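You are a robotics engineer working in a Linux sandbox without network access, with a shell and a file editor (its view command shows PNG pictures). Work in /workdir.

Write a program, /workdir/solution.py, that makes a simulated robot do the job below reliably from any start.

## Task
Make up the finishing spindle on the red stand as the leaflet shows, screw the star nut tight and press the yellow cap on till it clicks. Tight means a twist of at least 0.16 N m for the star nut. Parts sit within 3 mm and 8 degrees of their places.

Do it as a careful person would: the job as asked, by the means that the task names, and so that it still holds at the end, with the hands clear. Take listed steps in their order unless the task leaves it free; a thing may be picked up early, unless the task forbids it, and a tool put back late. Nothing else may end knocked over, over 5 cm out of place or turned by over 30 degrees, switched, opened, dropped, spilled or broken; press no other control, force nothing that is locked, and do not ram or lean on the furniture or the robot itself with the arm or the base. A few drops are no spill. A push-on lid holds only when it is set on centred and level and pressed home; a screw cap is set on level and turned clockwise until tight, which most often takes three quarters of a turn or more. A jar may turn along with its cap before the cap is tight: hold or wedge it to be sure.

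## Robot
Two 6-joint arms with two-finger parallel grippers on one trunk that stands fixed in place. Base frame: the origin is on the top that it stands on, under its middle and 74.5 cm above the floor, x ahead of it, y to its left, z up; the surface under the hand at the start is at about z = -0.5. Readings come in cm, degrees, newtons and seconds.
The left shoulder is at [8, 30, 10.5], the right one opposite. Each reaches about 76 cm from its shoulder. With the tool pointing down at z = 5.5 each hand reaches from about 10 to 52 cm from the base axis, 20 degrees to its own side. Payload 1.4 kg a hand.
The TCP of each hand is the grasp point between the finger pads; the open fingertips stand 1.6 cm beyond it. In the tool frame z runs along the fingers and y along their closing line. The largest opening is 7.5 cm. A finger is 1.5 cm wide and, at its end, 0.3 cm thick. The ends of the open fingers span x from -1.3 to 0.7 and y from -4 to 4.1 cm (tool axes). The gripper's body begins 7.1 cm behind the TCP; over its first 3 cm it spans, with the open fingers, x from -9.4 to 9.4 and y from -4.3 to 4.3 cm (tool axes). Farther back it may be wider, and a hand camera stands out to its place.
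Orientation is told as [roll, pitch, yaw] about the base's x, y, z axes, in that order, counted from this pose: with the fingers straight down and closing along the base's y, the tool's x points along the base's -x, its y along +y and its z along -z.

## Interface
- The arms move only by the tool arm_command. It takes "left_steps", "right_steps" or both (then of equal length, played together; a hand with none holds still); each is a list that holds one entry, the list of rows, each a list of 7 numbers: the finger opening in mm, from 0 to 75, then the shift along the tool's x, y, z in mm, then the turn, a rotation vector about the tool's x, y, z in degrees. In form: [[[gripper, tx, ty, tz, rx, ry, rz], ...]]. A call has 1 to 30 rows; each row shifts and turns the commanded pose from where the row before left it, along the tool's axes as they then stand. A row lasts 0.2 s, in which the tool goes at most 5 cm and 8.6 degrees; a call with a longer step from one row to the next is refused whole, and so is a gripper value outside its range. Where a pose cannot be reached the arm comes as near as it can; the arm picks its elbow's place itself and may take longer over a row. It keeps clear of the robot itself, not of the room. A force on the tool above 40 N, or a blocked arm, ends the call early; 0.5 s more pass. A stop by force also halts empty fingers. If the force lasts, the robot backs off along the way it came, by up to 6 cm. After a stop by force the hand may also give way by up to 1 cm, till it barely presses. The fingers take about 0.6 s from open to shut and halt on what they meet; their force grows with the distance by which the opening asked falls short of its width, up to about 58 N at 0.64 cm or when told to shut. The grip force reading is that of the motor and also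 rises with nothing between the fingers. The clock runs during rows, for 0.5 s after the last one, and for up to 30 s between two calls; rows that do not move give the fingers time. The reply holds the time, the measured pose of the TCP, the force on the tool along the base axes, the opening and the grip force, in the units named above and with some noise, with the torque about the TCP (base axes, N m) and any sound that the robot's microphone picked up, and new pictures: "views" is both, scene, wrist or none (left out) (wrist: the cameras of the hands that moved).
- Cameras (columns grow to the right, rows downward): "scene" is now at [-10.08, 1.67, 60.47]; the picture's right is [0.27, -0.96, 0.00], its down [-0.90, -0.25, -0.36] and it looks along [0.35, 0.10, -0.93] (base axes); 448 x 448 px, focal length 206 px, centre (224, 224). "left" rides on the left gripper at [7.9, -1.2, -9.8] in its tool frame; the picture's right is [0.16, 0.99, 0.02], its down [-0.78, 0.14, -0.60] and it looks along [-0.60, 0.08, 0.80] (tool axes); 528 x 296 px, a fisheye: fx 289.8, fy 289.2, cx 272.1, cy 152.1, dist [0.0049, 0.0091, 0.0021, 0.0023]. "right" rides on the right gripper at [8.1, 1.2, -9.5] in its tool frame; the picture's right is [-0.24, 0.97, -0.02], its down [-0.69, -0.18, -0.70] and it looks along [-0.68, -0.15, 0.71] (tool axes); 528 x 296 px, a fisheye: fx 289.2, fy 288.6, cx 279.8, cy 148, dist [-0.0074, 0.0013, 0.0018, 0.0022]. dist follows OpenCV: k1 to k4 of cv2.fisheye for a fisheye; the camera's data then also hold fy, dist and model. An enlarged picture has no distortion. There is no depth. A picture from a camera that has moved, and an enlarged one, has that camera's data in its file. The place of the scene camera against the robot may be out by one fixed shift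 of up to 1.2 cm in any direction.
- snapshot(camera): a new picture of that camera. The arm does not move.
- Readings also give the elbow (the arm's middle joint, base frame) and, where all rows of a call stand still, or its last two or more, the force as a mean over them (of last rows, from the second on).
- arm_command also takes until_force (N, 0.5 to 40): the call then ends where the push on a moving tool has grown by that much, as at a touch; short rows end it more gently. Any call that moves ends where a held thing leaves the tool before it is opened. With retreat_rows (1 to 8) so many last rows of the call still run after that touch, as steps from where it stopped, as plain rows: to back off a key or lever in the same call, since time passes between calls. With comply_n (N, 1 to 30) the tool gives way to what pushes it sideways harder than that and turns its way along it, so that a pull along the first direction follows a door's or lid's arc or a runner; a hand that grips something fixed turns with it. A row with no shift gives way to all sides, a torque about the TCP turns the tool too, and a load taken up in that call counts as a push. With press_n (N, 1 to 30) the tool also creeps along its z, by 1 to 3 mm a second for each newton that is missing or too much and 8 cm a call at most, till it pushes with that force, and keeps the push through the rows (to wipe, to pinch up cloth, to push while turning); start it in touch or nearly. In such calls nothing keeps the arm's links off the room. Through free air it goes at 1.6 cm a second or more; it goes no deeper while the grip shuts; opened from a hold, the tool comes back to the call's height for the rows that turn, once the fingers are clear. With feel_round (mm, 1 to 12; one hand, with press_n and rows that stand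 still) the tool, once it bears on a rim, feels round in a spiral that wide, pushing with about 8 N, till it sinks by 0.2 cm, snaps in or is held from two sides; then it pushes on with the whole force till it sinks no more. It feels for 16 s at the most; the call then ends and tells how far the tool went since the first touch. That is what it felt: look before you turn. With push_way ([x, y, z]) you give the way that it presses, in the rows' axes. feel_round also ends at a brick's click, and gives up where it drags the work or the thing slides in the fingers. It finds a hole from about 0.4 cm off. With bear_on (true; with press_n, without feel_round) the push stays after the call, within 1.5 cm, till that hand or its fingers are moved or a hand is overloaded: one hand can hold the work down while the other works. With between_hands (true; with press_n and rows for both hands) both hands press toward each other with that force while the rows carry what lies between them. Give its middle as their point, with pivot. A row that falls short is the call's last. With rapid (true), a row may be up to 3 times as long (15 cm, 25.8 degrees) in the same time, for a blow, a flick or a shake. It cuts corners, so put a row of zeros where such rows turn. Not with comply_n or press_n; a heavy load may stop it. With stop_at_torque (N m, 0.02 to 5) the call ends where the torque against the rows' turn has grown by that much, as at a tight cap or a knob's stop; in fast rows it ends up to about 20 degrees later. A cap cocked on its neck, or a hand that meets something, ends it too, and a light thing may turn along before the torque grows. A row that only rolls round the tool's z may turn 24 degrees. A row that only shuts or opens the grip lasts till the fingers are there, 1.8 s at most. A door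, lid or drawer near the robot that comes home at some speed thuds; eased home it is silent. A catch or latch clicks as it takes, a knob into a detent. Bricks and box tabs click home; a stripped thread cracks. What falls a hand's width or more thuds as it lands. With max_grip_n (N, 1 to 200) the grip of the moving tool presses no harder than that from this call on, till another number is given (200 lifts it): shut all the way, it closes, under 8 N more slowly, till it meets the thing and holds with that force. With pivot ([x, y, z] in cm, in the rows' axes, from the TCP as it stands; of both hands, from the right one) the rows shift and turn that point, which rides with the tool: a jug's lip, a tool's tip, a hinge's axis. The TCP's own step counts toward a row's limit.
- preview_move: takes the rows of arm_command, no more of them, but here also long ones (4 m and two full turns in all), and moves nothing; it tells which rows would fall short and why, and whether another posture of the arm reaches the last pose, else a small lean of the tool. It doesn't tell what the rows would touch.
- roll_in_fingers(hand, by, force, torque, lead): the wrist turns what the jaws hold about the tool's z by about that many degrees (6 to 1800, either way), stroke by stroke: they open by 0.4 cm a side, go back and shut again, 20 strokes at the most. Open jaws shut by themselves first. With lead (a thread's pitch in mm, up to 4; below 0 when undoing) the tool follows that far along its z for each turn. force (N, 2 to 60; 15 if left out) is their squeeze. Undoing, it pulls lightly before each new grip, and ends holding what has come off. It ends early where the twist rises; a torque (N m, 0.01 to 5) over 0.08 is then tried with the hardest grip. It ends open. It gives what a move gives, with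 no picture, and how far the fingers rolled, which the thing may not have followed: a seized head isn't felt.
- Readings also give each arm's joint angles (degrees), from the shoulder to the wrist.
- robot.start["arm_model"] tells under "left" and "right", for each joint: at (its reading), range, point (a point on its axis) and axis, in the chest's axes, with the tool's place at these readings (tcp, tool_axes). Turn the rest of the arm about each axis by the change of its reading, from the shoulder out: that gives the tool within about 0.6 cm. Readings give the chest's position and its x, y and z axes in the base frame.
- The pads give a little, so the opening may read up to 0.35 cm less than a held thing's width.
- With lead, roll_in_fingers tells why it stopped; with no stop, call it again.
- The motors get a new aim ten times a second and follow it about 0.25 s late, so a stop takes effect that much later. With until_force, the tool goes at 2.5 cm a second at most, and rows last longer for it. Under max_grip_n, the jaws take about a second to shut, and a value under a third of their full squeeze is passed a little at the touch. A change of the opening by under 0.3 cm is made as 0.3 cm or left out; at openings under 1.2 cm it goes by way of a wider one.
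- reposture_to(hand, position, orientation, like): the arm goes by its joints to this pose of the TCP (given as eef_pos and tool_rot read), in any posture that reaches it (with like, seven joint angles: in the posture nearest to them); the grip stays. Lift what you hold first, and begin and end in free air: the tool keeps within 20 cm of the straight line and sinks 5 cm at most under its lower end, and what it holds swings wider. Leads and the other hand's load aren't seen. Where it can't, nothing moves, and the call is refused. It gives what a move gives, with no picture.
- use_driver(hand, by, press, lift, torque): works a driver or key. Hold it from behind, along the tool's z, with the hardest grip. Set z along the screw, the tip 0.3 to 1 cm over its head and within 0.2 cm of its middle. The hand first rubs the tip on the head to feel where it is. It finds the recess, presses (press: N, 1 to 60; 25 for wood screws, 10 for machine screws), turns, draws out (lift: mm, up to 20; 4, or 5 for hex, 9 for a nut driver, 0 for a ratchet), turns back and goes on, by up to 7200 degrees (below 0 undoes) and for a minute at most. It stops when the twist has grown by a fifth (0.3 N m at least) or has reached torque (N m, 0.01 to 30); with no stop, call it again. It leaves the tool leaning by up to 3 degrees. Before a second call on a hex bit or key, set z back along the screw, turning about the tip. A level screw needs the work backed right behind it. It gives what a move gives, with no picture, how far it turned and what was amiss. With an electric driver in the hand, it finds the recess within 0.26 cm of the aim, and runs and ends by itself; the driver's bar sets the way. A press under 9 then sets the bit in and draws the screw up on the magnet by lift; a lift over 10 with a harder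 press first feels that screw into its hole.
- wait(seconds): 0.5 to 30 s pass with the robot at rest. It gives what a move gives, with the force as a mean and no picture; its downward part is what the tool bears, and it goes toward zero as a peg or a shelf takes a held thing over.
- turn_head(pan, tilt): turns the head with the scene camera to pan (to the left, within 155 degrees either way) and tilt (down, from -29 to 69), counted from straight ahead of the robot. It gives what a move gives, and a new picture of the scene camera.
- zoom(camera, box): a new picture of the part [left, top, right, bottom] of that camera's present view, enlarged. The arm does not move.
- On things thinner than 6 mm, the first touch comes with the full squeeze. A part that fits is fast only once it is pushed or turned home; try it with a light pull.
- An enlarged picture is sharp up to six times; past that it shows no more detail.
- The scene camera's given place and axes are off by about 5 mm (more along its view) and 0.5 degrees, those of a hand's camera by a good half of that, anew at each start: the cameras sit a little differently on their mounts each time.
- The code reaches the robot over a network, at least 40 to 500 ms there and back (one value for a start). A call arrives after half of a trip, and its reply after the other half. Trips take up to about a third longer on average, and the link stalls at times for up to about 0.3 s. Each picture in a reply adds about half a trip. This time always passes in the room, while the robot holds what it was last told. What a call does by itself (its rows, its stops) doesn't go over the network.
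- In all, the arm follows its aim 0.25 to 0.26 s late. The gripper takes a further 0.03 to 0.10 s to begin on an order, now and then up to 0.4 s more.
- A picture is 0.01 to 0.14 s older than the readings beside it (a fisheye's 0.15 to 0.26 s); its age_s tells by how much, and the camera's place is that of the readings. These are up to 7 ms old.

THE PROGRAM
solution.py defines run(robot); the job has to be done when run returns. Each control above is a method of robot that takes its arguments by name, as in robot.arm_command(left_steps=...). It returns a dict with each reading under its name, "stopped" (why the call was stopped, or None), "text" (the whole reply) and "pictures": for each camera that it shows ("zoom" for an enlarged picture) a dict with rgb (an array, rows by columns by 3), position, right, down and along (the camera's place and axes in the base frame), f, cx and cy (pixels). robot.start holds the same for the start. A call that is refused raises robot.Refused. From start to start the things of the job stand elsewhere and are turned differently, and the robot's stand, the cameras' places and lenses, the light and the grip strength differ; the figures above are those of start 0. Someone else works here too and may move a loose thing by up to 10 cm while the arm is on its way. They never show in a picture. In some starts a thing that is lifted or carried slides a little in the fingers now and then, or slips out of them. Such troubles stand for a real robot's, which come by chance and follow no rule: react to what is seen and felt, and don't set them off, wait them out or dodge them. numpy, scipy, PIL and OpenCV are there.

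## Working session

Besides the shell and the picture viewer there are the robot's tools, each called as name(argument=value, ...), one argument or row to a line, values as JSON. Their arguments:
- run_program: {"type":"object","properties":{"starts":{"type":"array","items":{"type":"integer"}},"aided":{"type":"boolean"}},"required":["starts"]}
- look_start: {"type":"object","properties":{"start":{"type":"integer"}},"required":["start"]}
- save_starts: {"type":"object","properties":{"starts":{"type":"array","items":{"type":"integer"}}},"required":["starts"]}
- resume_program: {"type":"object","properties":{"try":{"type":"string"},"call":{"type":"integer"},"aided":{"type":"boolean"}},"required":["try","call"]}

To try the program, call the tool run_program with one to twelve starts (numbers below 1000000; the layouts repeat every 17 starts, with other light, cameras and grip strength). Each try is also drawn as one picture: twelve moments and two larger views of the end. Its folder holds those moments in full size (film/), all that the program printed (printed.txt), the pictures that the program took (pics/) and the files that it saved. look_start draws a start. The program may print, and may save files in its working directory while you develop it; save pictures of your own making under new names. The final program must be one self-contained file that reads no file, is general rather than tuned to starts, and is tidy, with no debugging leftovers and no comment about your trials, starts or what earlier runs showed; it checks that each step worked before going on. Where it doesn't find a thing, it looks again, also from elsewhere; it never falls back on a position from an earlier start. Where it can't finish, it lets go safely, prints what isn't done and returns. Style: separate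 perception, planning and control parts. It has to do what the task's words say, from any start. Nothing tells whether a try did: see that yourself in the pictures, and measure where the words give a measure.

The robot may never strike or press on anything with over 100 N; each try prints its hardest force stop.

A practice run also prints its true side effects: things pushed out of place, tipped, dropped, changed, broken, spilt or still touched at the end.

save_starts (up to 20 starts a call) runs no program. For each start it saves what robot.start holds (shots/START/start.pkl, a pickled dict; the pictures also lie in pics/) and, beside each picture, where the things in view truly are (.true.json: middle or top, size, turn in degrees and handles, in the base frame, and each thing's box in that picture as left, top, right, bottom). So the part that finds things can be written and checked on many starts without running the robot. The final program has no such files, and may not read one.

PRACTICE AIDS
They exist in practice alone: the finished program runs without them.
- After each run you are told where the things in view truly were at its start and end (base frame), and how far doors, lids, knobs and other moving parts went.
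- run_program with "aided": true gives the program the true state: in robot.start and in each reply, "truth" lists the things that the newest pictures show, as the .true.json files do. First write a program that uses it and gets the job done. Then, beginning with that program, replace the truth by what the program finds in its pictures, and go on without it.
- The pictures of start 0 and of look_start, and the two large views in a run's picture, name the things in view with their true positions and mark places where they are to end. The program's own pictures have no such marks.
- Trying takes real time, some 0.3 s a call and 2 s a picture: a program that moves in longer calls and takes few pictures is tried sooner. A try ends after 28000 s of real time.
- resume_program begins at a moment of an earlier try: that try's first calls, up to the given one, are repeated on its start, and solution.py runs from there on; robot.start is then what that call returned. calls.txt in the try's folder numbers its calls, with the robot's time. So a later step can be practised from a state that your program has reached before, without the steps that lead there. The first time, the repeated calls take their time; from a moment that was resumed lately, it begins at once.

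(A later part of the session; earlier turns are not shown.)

run_program(
  starts=[301,302,303,304,305,307,309,311],
  aided=true,
)

```text
start 301: the program ran to its end; ended at 1032 s after 701 calls; force stops 0; side effects: none; picture: runs/038_start301/film.png
truly, at the start (base frame, cm): spindle flange middle [19.5, -19.1, -0.1], turned 173.0 degrees; scouring drum middle [39.0, -23.0, 1.2], turned -128.0 degrees; short spacer middle [24.8, 10.0, 0.1], turned -64.0 degrees; bristle wheel middle [37.1, 47.1, 1.2], turned 11.0 degrees; long spacer middle [36.1, 3.1, 0.5], turned 84.0 degrees; calico mop middle [43.7, -41.3, 1.2], turned -78.0 degrees; spindle flange middle [26.0, -32.7, -0.1], turned -100.0 degrees; star nut middle [14.7, 21.8, 0.4], turned -40.0 degrees; thread cap middle [31.4, 8.0, 0.4], turned 105.0 degrees; spindle leaflet middle [57.5, -10.1, 11.8], turned -84.0 degrees; burnishing wax tin middle [62.6, -47.7, 2.7], turned -48.0 degrees; sandal footbed middle [33.5, 72.4, 2.6], turned 2.0 degrees
truly, at the end (base frame, cm): spindle flange middle [23.1, -15.5, -0.1], turned 168.0 degrees; scouring drum middle [26.0, -4.1, 4.8], turned -88.0 degrees; bristle wheel middle [26.1, -4.1, 9.6], turned -89.0 degrees; long spacer middle [34.8, -24.7, 1.0], turned -115.0 degrees; calico mop middle [43.7, -41.3, 1.2], turned -78.0 degrees; star nut middle [14.7, 21.8, 0.4], turned -40.0 degrees; thread cap middle [31.4, 8.0, 0.4], turned 105.0 degrees; spindle leaflet middle [57.5, -10.1, 11.8], turned -84.0 degrees

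start 302: the program ran to its end; ended at 1127 s after 684 calls; force stops 0; side effects: spindle brush was dropped, not set down; spindle flange0 was dropped, not set down; spindle mop was dropped, not set down; spindle flange1 was dropped, not set down; spindle short was dropped, not set down; picture: runs/038_start302/film.png
truly, at the start (base frame, cm): spindle flange middle [7.0, 11.5, 0.1], turned 122.0 degrees; scouring drum middle [29.6, -29.6, 1.5], turned -107.0 degrees; short spacer middle [24.2, -5.5, 0.4], turned -162.0 degrees; bristle wheel middle [32.7, 29.1, 1.5], turned -31.0 degrees; long spacer middle [28.5, -3.2, 0.8], turned 60.0 degrees; calico mop middle [5.3, -50.3, 1.5], turned 114.0 degrees; spindle flange middle [26.7, -53.9, 0.1], turned 46.0 degrees; star nut middle [25.4, 7.8, 0.7], turned 49.0 degrees; thread cap middle [7.3, -8.5, 0.7], turned -131.0 degrees; spindle leaflet middle [50.3, -21.7, 12.9], turned -93.0 degrees; sandal footbed middle [23.6, 58.4, 2.4], turned -15.0 degrees; burnishing wax tin middle [53.4, -64.1, 2.8], turned -115.0 degrees; jute platform middle [26.5, 68.8, 1.5], turned -15.0 degrees; parts board middle [27.6, 68.4, 1.3], turned -105.0 degrees; valet box leaflet middle [81.3, -15.5, 12.9], turned 77.0 degrees
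truly, at the end (base frame, cm): scouring drum middle [19.8, -16.6, 5.3], turned -31.0 degrees; bristle wheel middle [19.8, -16.6, 10.3], turned -91.0 degrees; long spacer middle [19.8, -16.6, 13.2], turned 74.0 degrees; calico mop middle [32.4, -37.2, 1.5], turned 173.0 degrees; spindle flange middle [30.4, -16.1, 0.1], turned 39.0 degrees; star nut middle [25.4, 7.8, 0.7], turned 49.0 degrees; thread cap middle [6.3, -8.5, 0.7], turned -131.0 degrees; spindle leaflet middle [50.3, -21.7, 12.9], turned -93.0 degrees; sandal footbed middle [23.6, 58.4, 2.4], turned -15.0 degrees

start 303: the program ran to its end; ended at 936 s after 520 calls; force stops 0; side effects: none; picture: runs/038_start303/film.png
truly, at the start (base frame, cm): spindle flange middle [21.7, 9.5, 0.2], turned -131.0 degrees; scouring drum middle [19.3, -24.8, 1.6], turned -97.0 degrees; short spacer middle [15.1, -4.5, 0.5], turned -149.0 degrees; bristle wheel middle [35.0, 40.1, 1.6], turned -24.0 degrees; long spacer middle [38.9, 4.4, 0.9], turned 116.0 degrees; calico mop middle [26.3, -57.1, 1.6], turned -132.0 degrees; spindle flange middle [35.8, -25.2, 0.2], turned 112.0 degrees; star nut middle [34.6, 24.1, 0.8], turned 128.0 degrees; thread cap middle [12.5, -14.6, 0.8], turned 131.0 degrees; spindle leaflet middle [54.3, -5.2, 13.0], turned -101.0 degrees; burnishing wax tin middle [63.5, -55.0, 3.1], turned -149.0 degrees; sandal footbed middle [36.6, 65.6, 2.8], turned -1.0 degrees
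truly, at the end (base frame, cm): spindle flange middle [24.5, -0.3, 0.2], turned -135.0 degrees; scouring drum middle [25.1, -11.0, 5.1], turned -91.0 degrees; short spacer middle [17.1, -13.7, 1.3], turned 122.0 degrees; bristle wheel middle [35.0, 40.1, 1.6], turned -24.0 degrees; long spacer middle [38.9, 4.4, 0.9], turned 116.0 degrees; calico mop middle [26.3, -57.1, 1.6], turned -132.0 degrees; star nut middle [34.6, 24.1, 0.8], turned 128.0 degrees; thread cap middle [12.5, -14.6, 0.8], turned 131.0 degrees

start 304: the program ran to its end; ended at 1044 s after 742 calls; force stops 0; side effects: spindle short was dropped, not set down; spindle flange0 was dropped, not set down; spindle brush was dropped, not set down; picture: runs/038_start304/film.png
truly, at the start (base frame, cm): spindle flange middle [32.9, -20.4, -0.4], turned -158.0 degrees; scouring drum middle [18.7, -28.4, 1.1], turned -153.0 degrees; short spacer middle [44.2, -39.9, -0.1], turned 153.0 degrees; bristle wheel middle [25.2, 30.8, 1.1], turned -58.0 degrees; long spacer middle [1.5, 15.8, 0.3], turned -165.0 degrees; calico mop middle [27.5, -52.0, 1.1], turned 90.0 degrees; spindle flange middle [29.2, -13.2, -0.4], turned -9.0 degrees; star nut middle [33.0, 51.9, 0.2], turned -150.0 degrees; thread cap middle [34.2, 22.0, 0.2], turned -20.0 degrees; spindle leaflet middle [51.3, 7.0, 13.3], turned -88.0 degrees; burnishing wax tin middle [66.4, -43.3, 2.1], turned 133.0 degrees
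truly, at the end (base frame, cm): spindle flange middle [25.4, -2.3, 18.2], turned 169.0 degrees; scouring drum middle [25.4, -2.4, 4.8], turned -144.0 degrees; bristle wheel middle [25.4, -2.4, 10.0], turned -145.0 degrees; calico mop middle [25.4, -2.4, 15.9], turned -144.0 degrees; star nut middle [30.2, 16.3, 0.2], turned 151.0 degrees; thread cap middle [34.3, 24.6, 0.2], turned 19.0 degrees; spindle leaflet middle [51.4, 7.0, 13.3], turned -88.0 degrees

start 305: the program ran to its end; ended at 254 s after 192 calls; force stops 0; side effects: none; picture: runs/038_start305/film.png
truly, at the start (base frame, cm): spindle flange middle [39.6, 0.8, -0.6], turned 58.0 degrees; scouring drum middle [26.2, -45.8, 0.8], turned -46.0 degrees; short spacer middle [37.7, -18.4, -0.3], turned -103.0 degrees; bristle wheel middle [33.5, 29.6, 0.8], turned 63.0 degrees; long spacer middle [18.1, -43.0, 0.0], turned 107.0 degrees; calico mop middle [21.1, -64.8, 0.8], turned -82.0 degrees; spindle flange middle [28.6, -5.8, -0.6], turned -130.0 degrees; star nut middle [45.1, 5.5, -0.1], turned 101.0 degrees; thread cap middle [20.7, 2.9, -0.1], turned -178.0 degrees; spindle leaflet middle [58.9, -20.4, 12.0], turned -83.0 degrees; sandal footbed middle [40.0, 51.8, 1.8], turned 21.0 degrees; jute platform middle [36.2, 62.0, 0.9], turned 21.0 degrees; parts board middle [37.3, 62.4, 0.7], turned -69.0 degrees
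truly, at the end (base frame, cm): spindle flange middle [27.6, -19.6, 2.9], turned -53.0 degrees; scouring drum middle [26.2, -45.8, 0.8], turned -46.0 degrees; short spacer middle [39.3, -17.6, -0.3], turned -30.0 degrees; bristle wheel middle [33.5, 29.6, 0.8], turned 63.0 degrees; long spacer middle [18.1, -43.0, 0.0], turned 107.0 degrees; calico mop middle [21.1, -64.8, 0.8], turned -82.0 degrees; spindle flange middle [27.6, -19.6, 2.2], turned -162.0 degrees; star nut middle [45.1, 5.5, -0.1], turned 101.0 degrees; thread cap middle [20.7, 2.9, -0.1], turned -178.0 degrees; sandal footbed middle [40.0, 51.8, 1.8], turned 21.0 degrees; spindle leaflet middle [58.9, -20.4, 12.0], turned -83.0 degrees; jute platform middle [36.2, 62.0, 0.9], turned 21.0 degrees

start 307: the program ran to its end; ended at 1092 s after 579 calls; force stops 0; side effects: spindle short was dropped, not set down; spindle brush was dropped, not set down; spindle flange0 was dropped, not set down; picture: runs/038_start307/film.png
truly, at the start (base frame, cm): spindle flange middle [47.2, 22.3, 0.1], turned -164.0 degrees; scouring drum middle [19.5, -25.4, 1.6], turned 175.0 degrees; short spacer middle [15.3, 22.3, 0.4], turned 17.0 degrees; bristle wheel middle [25.7, -49.4, 1.6], turned -74.0 degrees; long spacer middle [11.5, -8.4, 0.8], turned 55.0 degrees; calico mop middle [18.9, 37.1, 1.6], turned -89.0 degrees; spindle flange middle [33.1, -21.9, 0.1], turned 42.0 degrees; star nut middle [36.5, 20.0, 0.7], turned 122.0 degrees; thread cap middle [28.6, 11.3, 0.7], turned -34.0 degrees; spindle leaflet middle [57.5, -5.9, 13.0], turned -86.0 degrees; burnishing wax tin middle [59.6, -53.8, 2.7], turned -147.0 degrees; sandal footbed middle [43.0, 70.5, 2.8],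 turned -6.0 degrees
truly, at the end (base frame, cm): spindle flange middle [25.5, -4.4, 3.0], turned -132.0 degrees; scouring drum middle [25.5, -4.4, 5.3], turned -156.0 degrees; short spacer middle [25.5, -4.4, 7.8], turned -26.0 degrees; bristle wheel middle [29.3, -20.7, 2.2], turned -13.0 degrees; long spacer middle [11.5, -8.4, 0.8], turned 55.0 degrees; calico mop middle [18.9, 37.1, 1.6], turned -89.0 degrees; star nut middle [36.5, 20.0, 0.7], turned 122.0 degrees; thread cap middle [28.6, 11.3, 0.7], turned -34.0 degrees

start 309: the program ran to its end; ended at 1027 s after 664 calls; force stops 0; side effects: spindle flange1 was dropped, not set down; spindle mop was dropped, not set down; picture: runs/038_start309/film.png
truly, at the start (base frame, cm): spindle flange middle [14.4, 11.5, -0.3], turned -82.0 degrees; scouring drum middle [14.7, -7.6, 1.1], turned -62.0 degrees; short spacer middle [37.2, 21.5, -0.1], turned -72.0 degrees; bristle wheel middle [14.1, 54.7, 1.1], turned -75.0 degrees; long spacer middle [25.3, 27.2, 0.3], turned -38.0 degrees; calico mop middle [29.7, -31.8, 1.1], turned -121.0 degrees; spindle flange middle [31.2, -8.8, -0.3], turned -137.0 degrees; star nut middle [32.8, -0.8, 0.2], turned 54.0 degrees; thread cap middle [31.5, 38.3, 0.2], turned 164.0 degrees; spindle leaflet middle [58.4, 19.2, 12.5], turned -93.0 degrees; burnishing wax tin middle [55.2, -39.5, 2.2], turned -132.0 degrees; oddments tray middle [13.5, -62.0, 0.4], turned -129.0 degrees
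truly, at the end (base frame, cm):

start 311: the program ran to its end; ended at 736 s after 528 calls; force stops 0; side effects: none; picture: runs/038_start311/film.png
truly, at the start (base frame, cm): spindle flange middle [29.4, 16.0, -0.3], turned -117.0 degrees; scouring drum middle [16.6, -18.2, 1.1], turned 147.0 degrees; short spacer middle [38.3, 3.2, 0.0], turned 30.0 degrees; bristle wheel middle [38.9, -48.4, 1.1], turned -119.0 degrees; long spacer middle [30.5, -27.1, 0.4], turned -43.0 degrees; calico mop middle [29.1, 32.1, 1.1], turned -6.0 degrees; spindle flange middle [9.8, -9.1, -0.3], turned 32.0 degrees; star nut middle [41.6, -21.3, 0.3], turned 107.0 degrees; thread cap middle [8.2, 9.8, 0.3], turned -66.0 degrees; spindle leaflet middle [58.4, 0.0, 11.6], turned -94.0 degrees; sandal footbed middle [30.8, 65.5, 2.4], turned 4.0 degrees; sole cement tin middle [76.2, 54.4, 4.5], turned 73.0 degrees
truly, at the end (base frame, cm): spindle flange middle [36.5, 19.3, -0.3], turned -119.0 degrees; scouring drum middle [26.8, -11.6, 4.6], turned 154.0 degrees; short spacer middle [34.1, -4.0, 0.8], turned 64.0 degrees; bristle wheel middle [38.9, -48.4, 1.1], turned -119.0 degrees; long spacer middle [30.5, -27.1, 0.4], turned -43.0 degrees; calico mop middle [29.1, 32.1, 1.1], turned -6.0 degrees; star nut middle [41.6, -21.3, 0.3], turned 107.0 degrees; thread cap middle [8.2, 9.8, 0.3], turned -66.0 degrees
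```

```bash
cd /workdir && python ls.py runs/038_* | sed 's/\( hNone hand[0-9]* \[the [a-z ]* is nowhere to be seen.\]\)\+/ ../g; s/; still to be.*//'; grep -o '"tilt": [0-9.]*' -r runs/038_start301 --include=*.json | head -3; ls runs/038_start301 | grep -v "jpg\|pkl"
```

```text
#301 |fla93 L5 [the fingers did not close on the flange.] hNone L7 (125 thud) DROP[23,-10,24]> [23,-16,0]/0 R8 h0.56 |sco257 R4 DROP[38,-7,16]> [44,-16,1]/0 R4 h0.17 |sho352 R3 DROP[27,7,18]> [26,10,0]/0 L3 h0.13 |bri450 L2 DROP[39,33,12]> [41,41,1]/0 L2 h0.41 |lon544 L5 (387 thud) DROP[34,4,31]> [35,-25,1]/90 hand8 [the long spacer is nowhere to be seen.] .. hNone [The spindle is not made up: the long spacer could not be put on
#302 |fla109 L15 [the left arm : out of reach.] hNone p3 R17 p1 (114 thud) DROP[27,-18,30]> [30,-16,0]/180 p4 R19 mvR0 set_down L7 (180 thud stopped) [the flange is not in the fingers.] h0.57 |sco300 R17 mvR0 set_down L5 [the scouring drum is not where it was seen.] hNone p2 L11 (247 thud) DROP[9,-9,29]> [10,-6,3]/17 propped p3 L16 h0.08 |sho512 L5 (329 thud) DROP[20,-5,31]> [17,2,0]/180 L4 h-0.01 |bri622 L4 (395 thud) DROP[10,-7,31]> [14,-6,2]/7 hand2 propped L5 h0.36 |lon858 L3 (546 thud) DROP[30,-3,25]> [39,-10,1]/0 L5 h0.23 |cal962 hand R8 [the calico mop cannot be taken from this side.] hNone hand R8 [the calico mop cannot be taken from this side.] hNone hand R7 [the calico mop cannot be taken from this side.] hNone p3 R12 (676 thud) DROP[35,-28,20]> [32,-37,2]/0 [The spindle is not made up: the calico mop could not be put on
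#303 |fla110 L5 (93 thud) DROP[23,-2,26]> [24,0,0]/0 R11 h0.61 |sco227 L3 DROP[18,-19,19]> [20,-24,2]/0 L3 h0.12 |sho347 L4 (221 thud) DROP[24,-10,25]> [17,-14,1]/90 hand8 [the short spacer is nowhere to be seen.] .. hNone [The spindle is not made up: the short spacer could not be put on
#304 |fla94 R6 (90 thud) DROP[27,0,31]> [24,5,0]/158 R8 h0.34 |sco200 p3 L7 DROP[21,-22,11]> [20,-23,1]/0 L3 h0.11 |sho312 R3 (233 thud) DROP[26,0,28]> hand2 L5 h0.24 |bri415 L4 (310 thud) DROP[19,6,26]> [24,9,2]/11 propped L4 [SLIP] hNone propped L5 h0.4 |lon537 p2 R17 p4 mvR6 (400 thud) DROP[27,0,32]> [29,17,0]/0 hand2 L2 h0.34 |cal678 R1 DROP[35,-29,16]> [34,-39,1]/0 R1 [the right arm : out of reach.] h0.23 |fla764 hand2 propped L8 DROP[22,10,8]> L1 h0.16 L0 (629 thud) DROP[43,24,20]> [53,36,0]/0 [drop.] L4 set_down L2 DROP[35,17,10]> [35,21,0]/0 [drop.] L2 set_down [The spindle is not made up: end
#305 |fla84 R10 p1 (90 thud) DROP[28,-9,28]> [31,-7,0]/166 R12 (133 thud stopped) [the flange is not in the fingers.] hNone R13 p3 h1.25 [the hand's camera does not make out the flange on the spindle.] h1.23 [The spindle is not made up: the flange could not be put on
#307 mvL1 |fla120 L5 (92 thud) DROP[25,-3,26]> [26,-4,3]/0 [drop.] h0.26 |sco176 L3 (123 thud) DROP[15,-8,26]> [16,-15,2]/0 L2 h0.11 |sho317 R6 [the short spacer is not where it was seen.] hNone R3 (216 thud) DROP[28,1,31]> [30,8,0]/180 L4 h0.33 |bri490 R2 (283 thud) DROP[24,-15,23]> [29,-21,2]/6 hand8 [the bristle wheel is nowhere to be seen.] .. hNone [The spindle is not made up: the bristle wheel could not be put on
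#309 |fla97 R6 (89 thud) DROP[22,4,32]> R9 h0.35 |sco208 R5 (155 thud) DROP[13,-4,14]> R5 h0.04 |sho315 L5 DROP[36,17,13]> L5 h0.05 |bri407 L7 DROP[12,54,12]> L7 h0.32 |lon510 R3 [the right arm : out of reach.] hNone L4 (364 thud) DROP[25,12,31]> L2 h0.23 |cal629 R2 (426 thud) DROP[23,7,29]> hand2 propped R2 h0.15 |fla742 R0 (501 thud) DROP[22,4,32]> [27,12,2]/0 [22,5,0]/163 propped R4 h0.13 R4 (565 thud) DROP[31,0,28]> [drop.] hand2 R1 set_down L1 DROP[34,25,17]> [drop.] propped L3 [the thread cap is not where it was seen.] [The spindle is not made up: end
#311 |fla89 L5 [the flange is not where it was seen.] hNone L7 (104 thud) DROP[14,-7,31]> [36,19,0]/0 [14,-11,0]/0 L7 h0.56 |sco209 L3 DROP[14,-11,26]> [16,-15,1]/0 L3 h0.04 |sho309 L3 (235 thud) DROP[27,-4,27]> [34,-4,1]/90 hand8 [the short spacer is nowhere to be seen.] .. hNone [The spindle is not made up: the short spacer could not be put on
calls.txt
film
film.png
log.txt
pics
printed.txt
solution.py
```

```bash
cd /workdir; ls; wc -l dev/*.py; cat dev/build.sh; cat dev/x8.py; cat dev/x5.py
```

```text
__pycache__
bias.py
dev
ls.py
ls.sh
mont.py
pics
rel.py
runs
shots
sl
solution.py
start0
   229 dev/a_geometry.py
   234 dev/b_fitting.py
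    38 dev/base0.py
   121 dev/c_shapes.py
    16 dev/d_arm.py
    16 dev/d_body.py
    17 dev/d_body2.py
     9 dev/d_body3.py
    26 dev/d_body4.py
    35 dev/d_body5.py
    35 dev/d_body6.py
    35 dev/d_body7.py
    21 dev/d_cal.py
    19 dev/d_cov.py
    39 dev/d_dims.py
    28 dev/d_dims2.py
    29 dev/d_err.py
    42 dev/d_finger.py
    14 dev/d_hand.py
    13 dev/d_job.py
     4 dev/d_lay.py
    15 dev/d_m.py
    17 dev/d_n1.py
     9 dev/d_n2.py
    24 dev/d_p1.py
    10 dev/d_p2.py
    12 dev/d_p3.py
     5 dev/d_p4.py
     7 dev/d_p5.py
     6 dev/d_p6.py
    13 dev/d_p7.py
    17 dev/d_r.py
    17 dev/d_s1.py
    25 dev/d_s2.py
    25 dev/d_s3.py
    16 dev/d_sights.py
    40 dev/d_stand.py
    13 dev/d_t1.py
    34 dev/d_tip.py
    33 dev/d_util.py
   142 dev/e_world.py
     8 dev/ed.py
    39 dev/f_sight.py
   173 dev/f_survey.py
   298 dev/g_planning.py
   221 dev/h_control.py
   343 dev/i_job.py
   273 dev/j_job.py
    17 dev/kin0.py
    17 dev/x1.py
    18 dev/x2.py
    18 dev/x3.py
    20 dev/x4.py
    13 dev/x5.py
    17 dev/x6.py
    16 dev/x7.py
    40 dev/x8.py
   140 dev/x_arm.py
    42 dev/x_base.py
    81 dev/z_dev.py
  3294 total
#!/bin/sh
# usage: build.sh [harness]  (dev build);  build.sh final
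cd /workdir/dev
P="a_*.py b_*.py c_*.py e_*.py f_*.py g_*.py h_*.py i_*.py j_*.py"
if [ "$1" = final ]; then cat $P > ../solution.py; else cat $P z_dev.py $1 > ../solution.py; fi
python -m py_compile ../solution.py
@hook(Job,'work')
def _(o,j):
    w=j.world;log(w.stand.p,w.stand.yaw,w.scale,w.leaflet.pose.p,w.leaflet.support,''.join(k.name[:2] for k in j.order),[f.arm.hand for f in j.fitters])
    try: o(j)
    finally: checkpoint(j)
@hook(Fitter,'set_down')
def _(o,s,p): log('   set_down',s.arm.grasp.kind.name,p);o(s,p)
@hook(Fitter,'look_down_on')
def _(o,s,p): log('   hand scan',p);return o(s,p)
@hook(None,'run')
def _(o,robot):
    try: o(robot)
    except Exception: log(traceback.format_exc())
RNG=np.random.default_rng(START);DROP={'armed':False,'done':set()}
@hook(Fitter,'hover')
def _(o,s):
    k=len(s.world.stack);DROP['armed']=k not in DROP['done'];DROP['done'].add(k)
    return o(s)
@hook(Arm,'send')
def _(o,s,orders,**k):
    if DROP['armed'] and len(orders)>8:
        DROP['armed']=False;n=int(RNG.integers(3,min(len(orders)-3,26)));orders=np.clip(orders,s.kin.low,s.kin.high)
        rows=s.rows(orders)[:n+3]
        for r in rows[n:]: r[0]=10*s.grasp.opening
        s.link.call('arm_command',**{s.hand+'_steps':[rows]});s.rest();s.grip(0);s.link.call('wait',seconds=2)
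        r=s.link.call('snapshot',camera='scene');nm=s.grasp.kind.name
        ts=[t for t in r['truth'] if nm in t['name'] and not any(np.linalg.norm(p.pose.p[:2]-t['centre'][:2])<1.5 for p in s.calibration.world.parts(s.grasp.kind))]
        log('NOTE DROP%s>'%s.pose.p.astype(int).tolist(),*['%s/%d'%(np.round(t['centre']).astype(int).tolist(),t['tilt']) for t in ts])
        raise Trouble('drop')
    return o(s,orders,**k)
@hook(Job,'fit')
def _(o,s,k):
    if k is NUT:
        for kk in (NUT,CAP):
            DROP['done']=set()
            for i in range(2):
                with s.recovering(): f=s.fetch(kk);f.hover();s.put_aside(f)
        raise Trouble('end')
    return o(s,k)
Job.ATTEMPTS=4
@hook(Job,'work')
def _(o,j):
    w=j.world;log(w.stand.p,w.stand.yaw,w.scale,w.leaflet.pose.p,w.leaflet.support,''.join(k.name[:2] for k in j.order),[f.arm.hand for f in j.fitters])
    try: o(j)
    finally: checkpoint(j)
@hook(Fitter,'set_down')
def _(o,s,p): log('   set_down',s.arm.grasp.kind.name,p);o(s,p)
@hook(Fitter,'look_down_on')
def _(o,s,p): log('   hand scan',p);return o(s,p)
@hook(None,'run')
def _(o,robot):
    try: o(robot)
    except Exception: log(traceback.format_exc())
```

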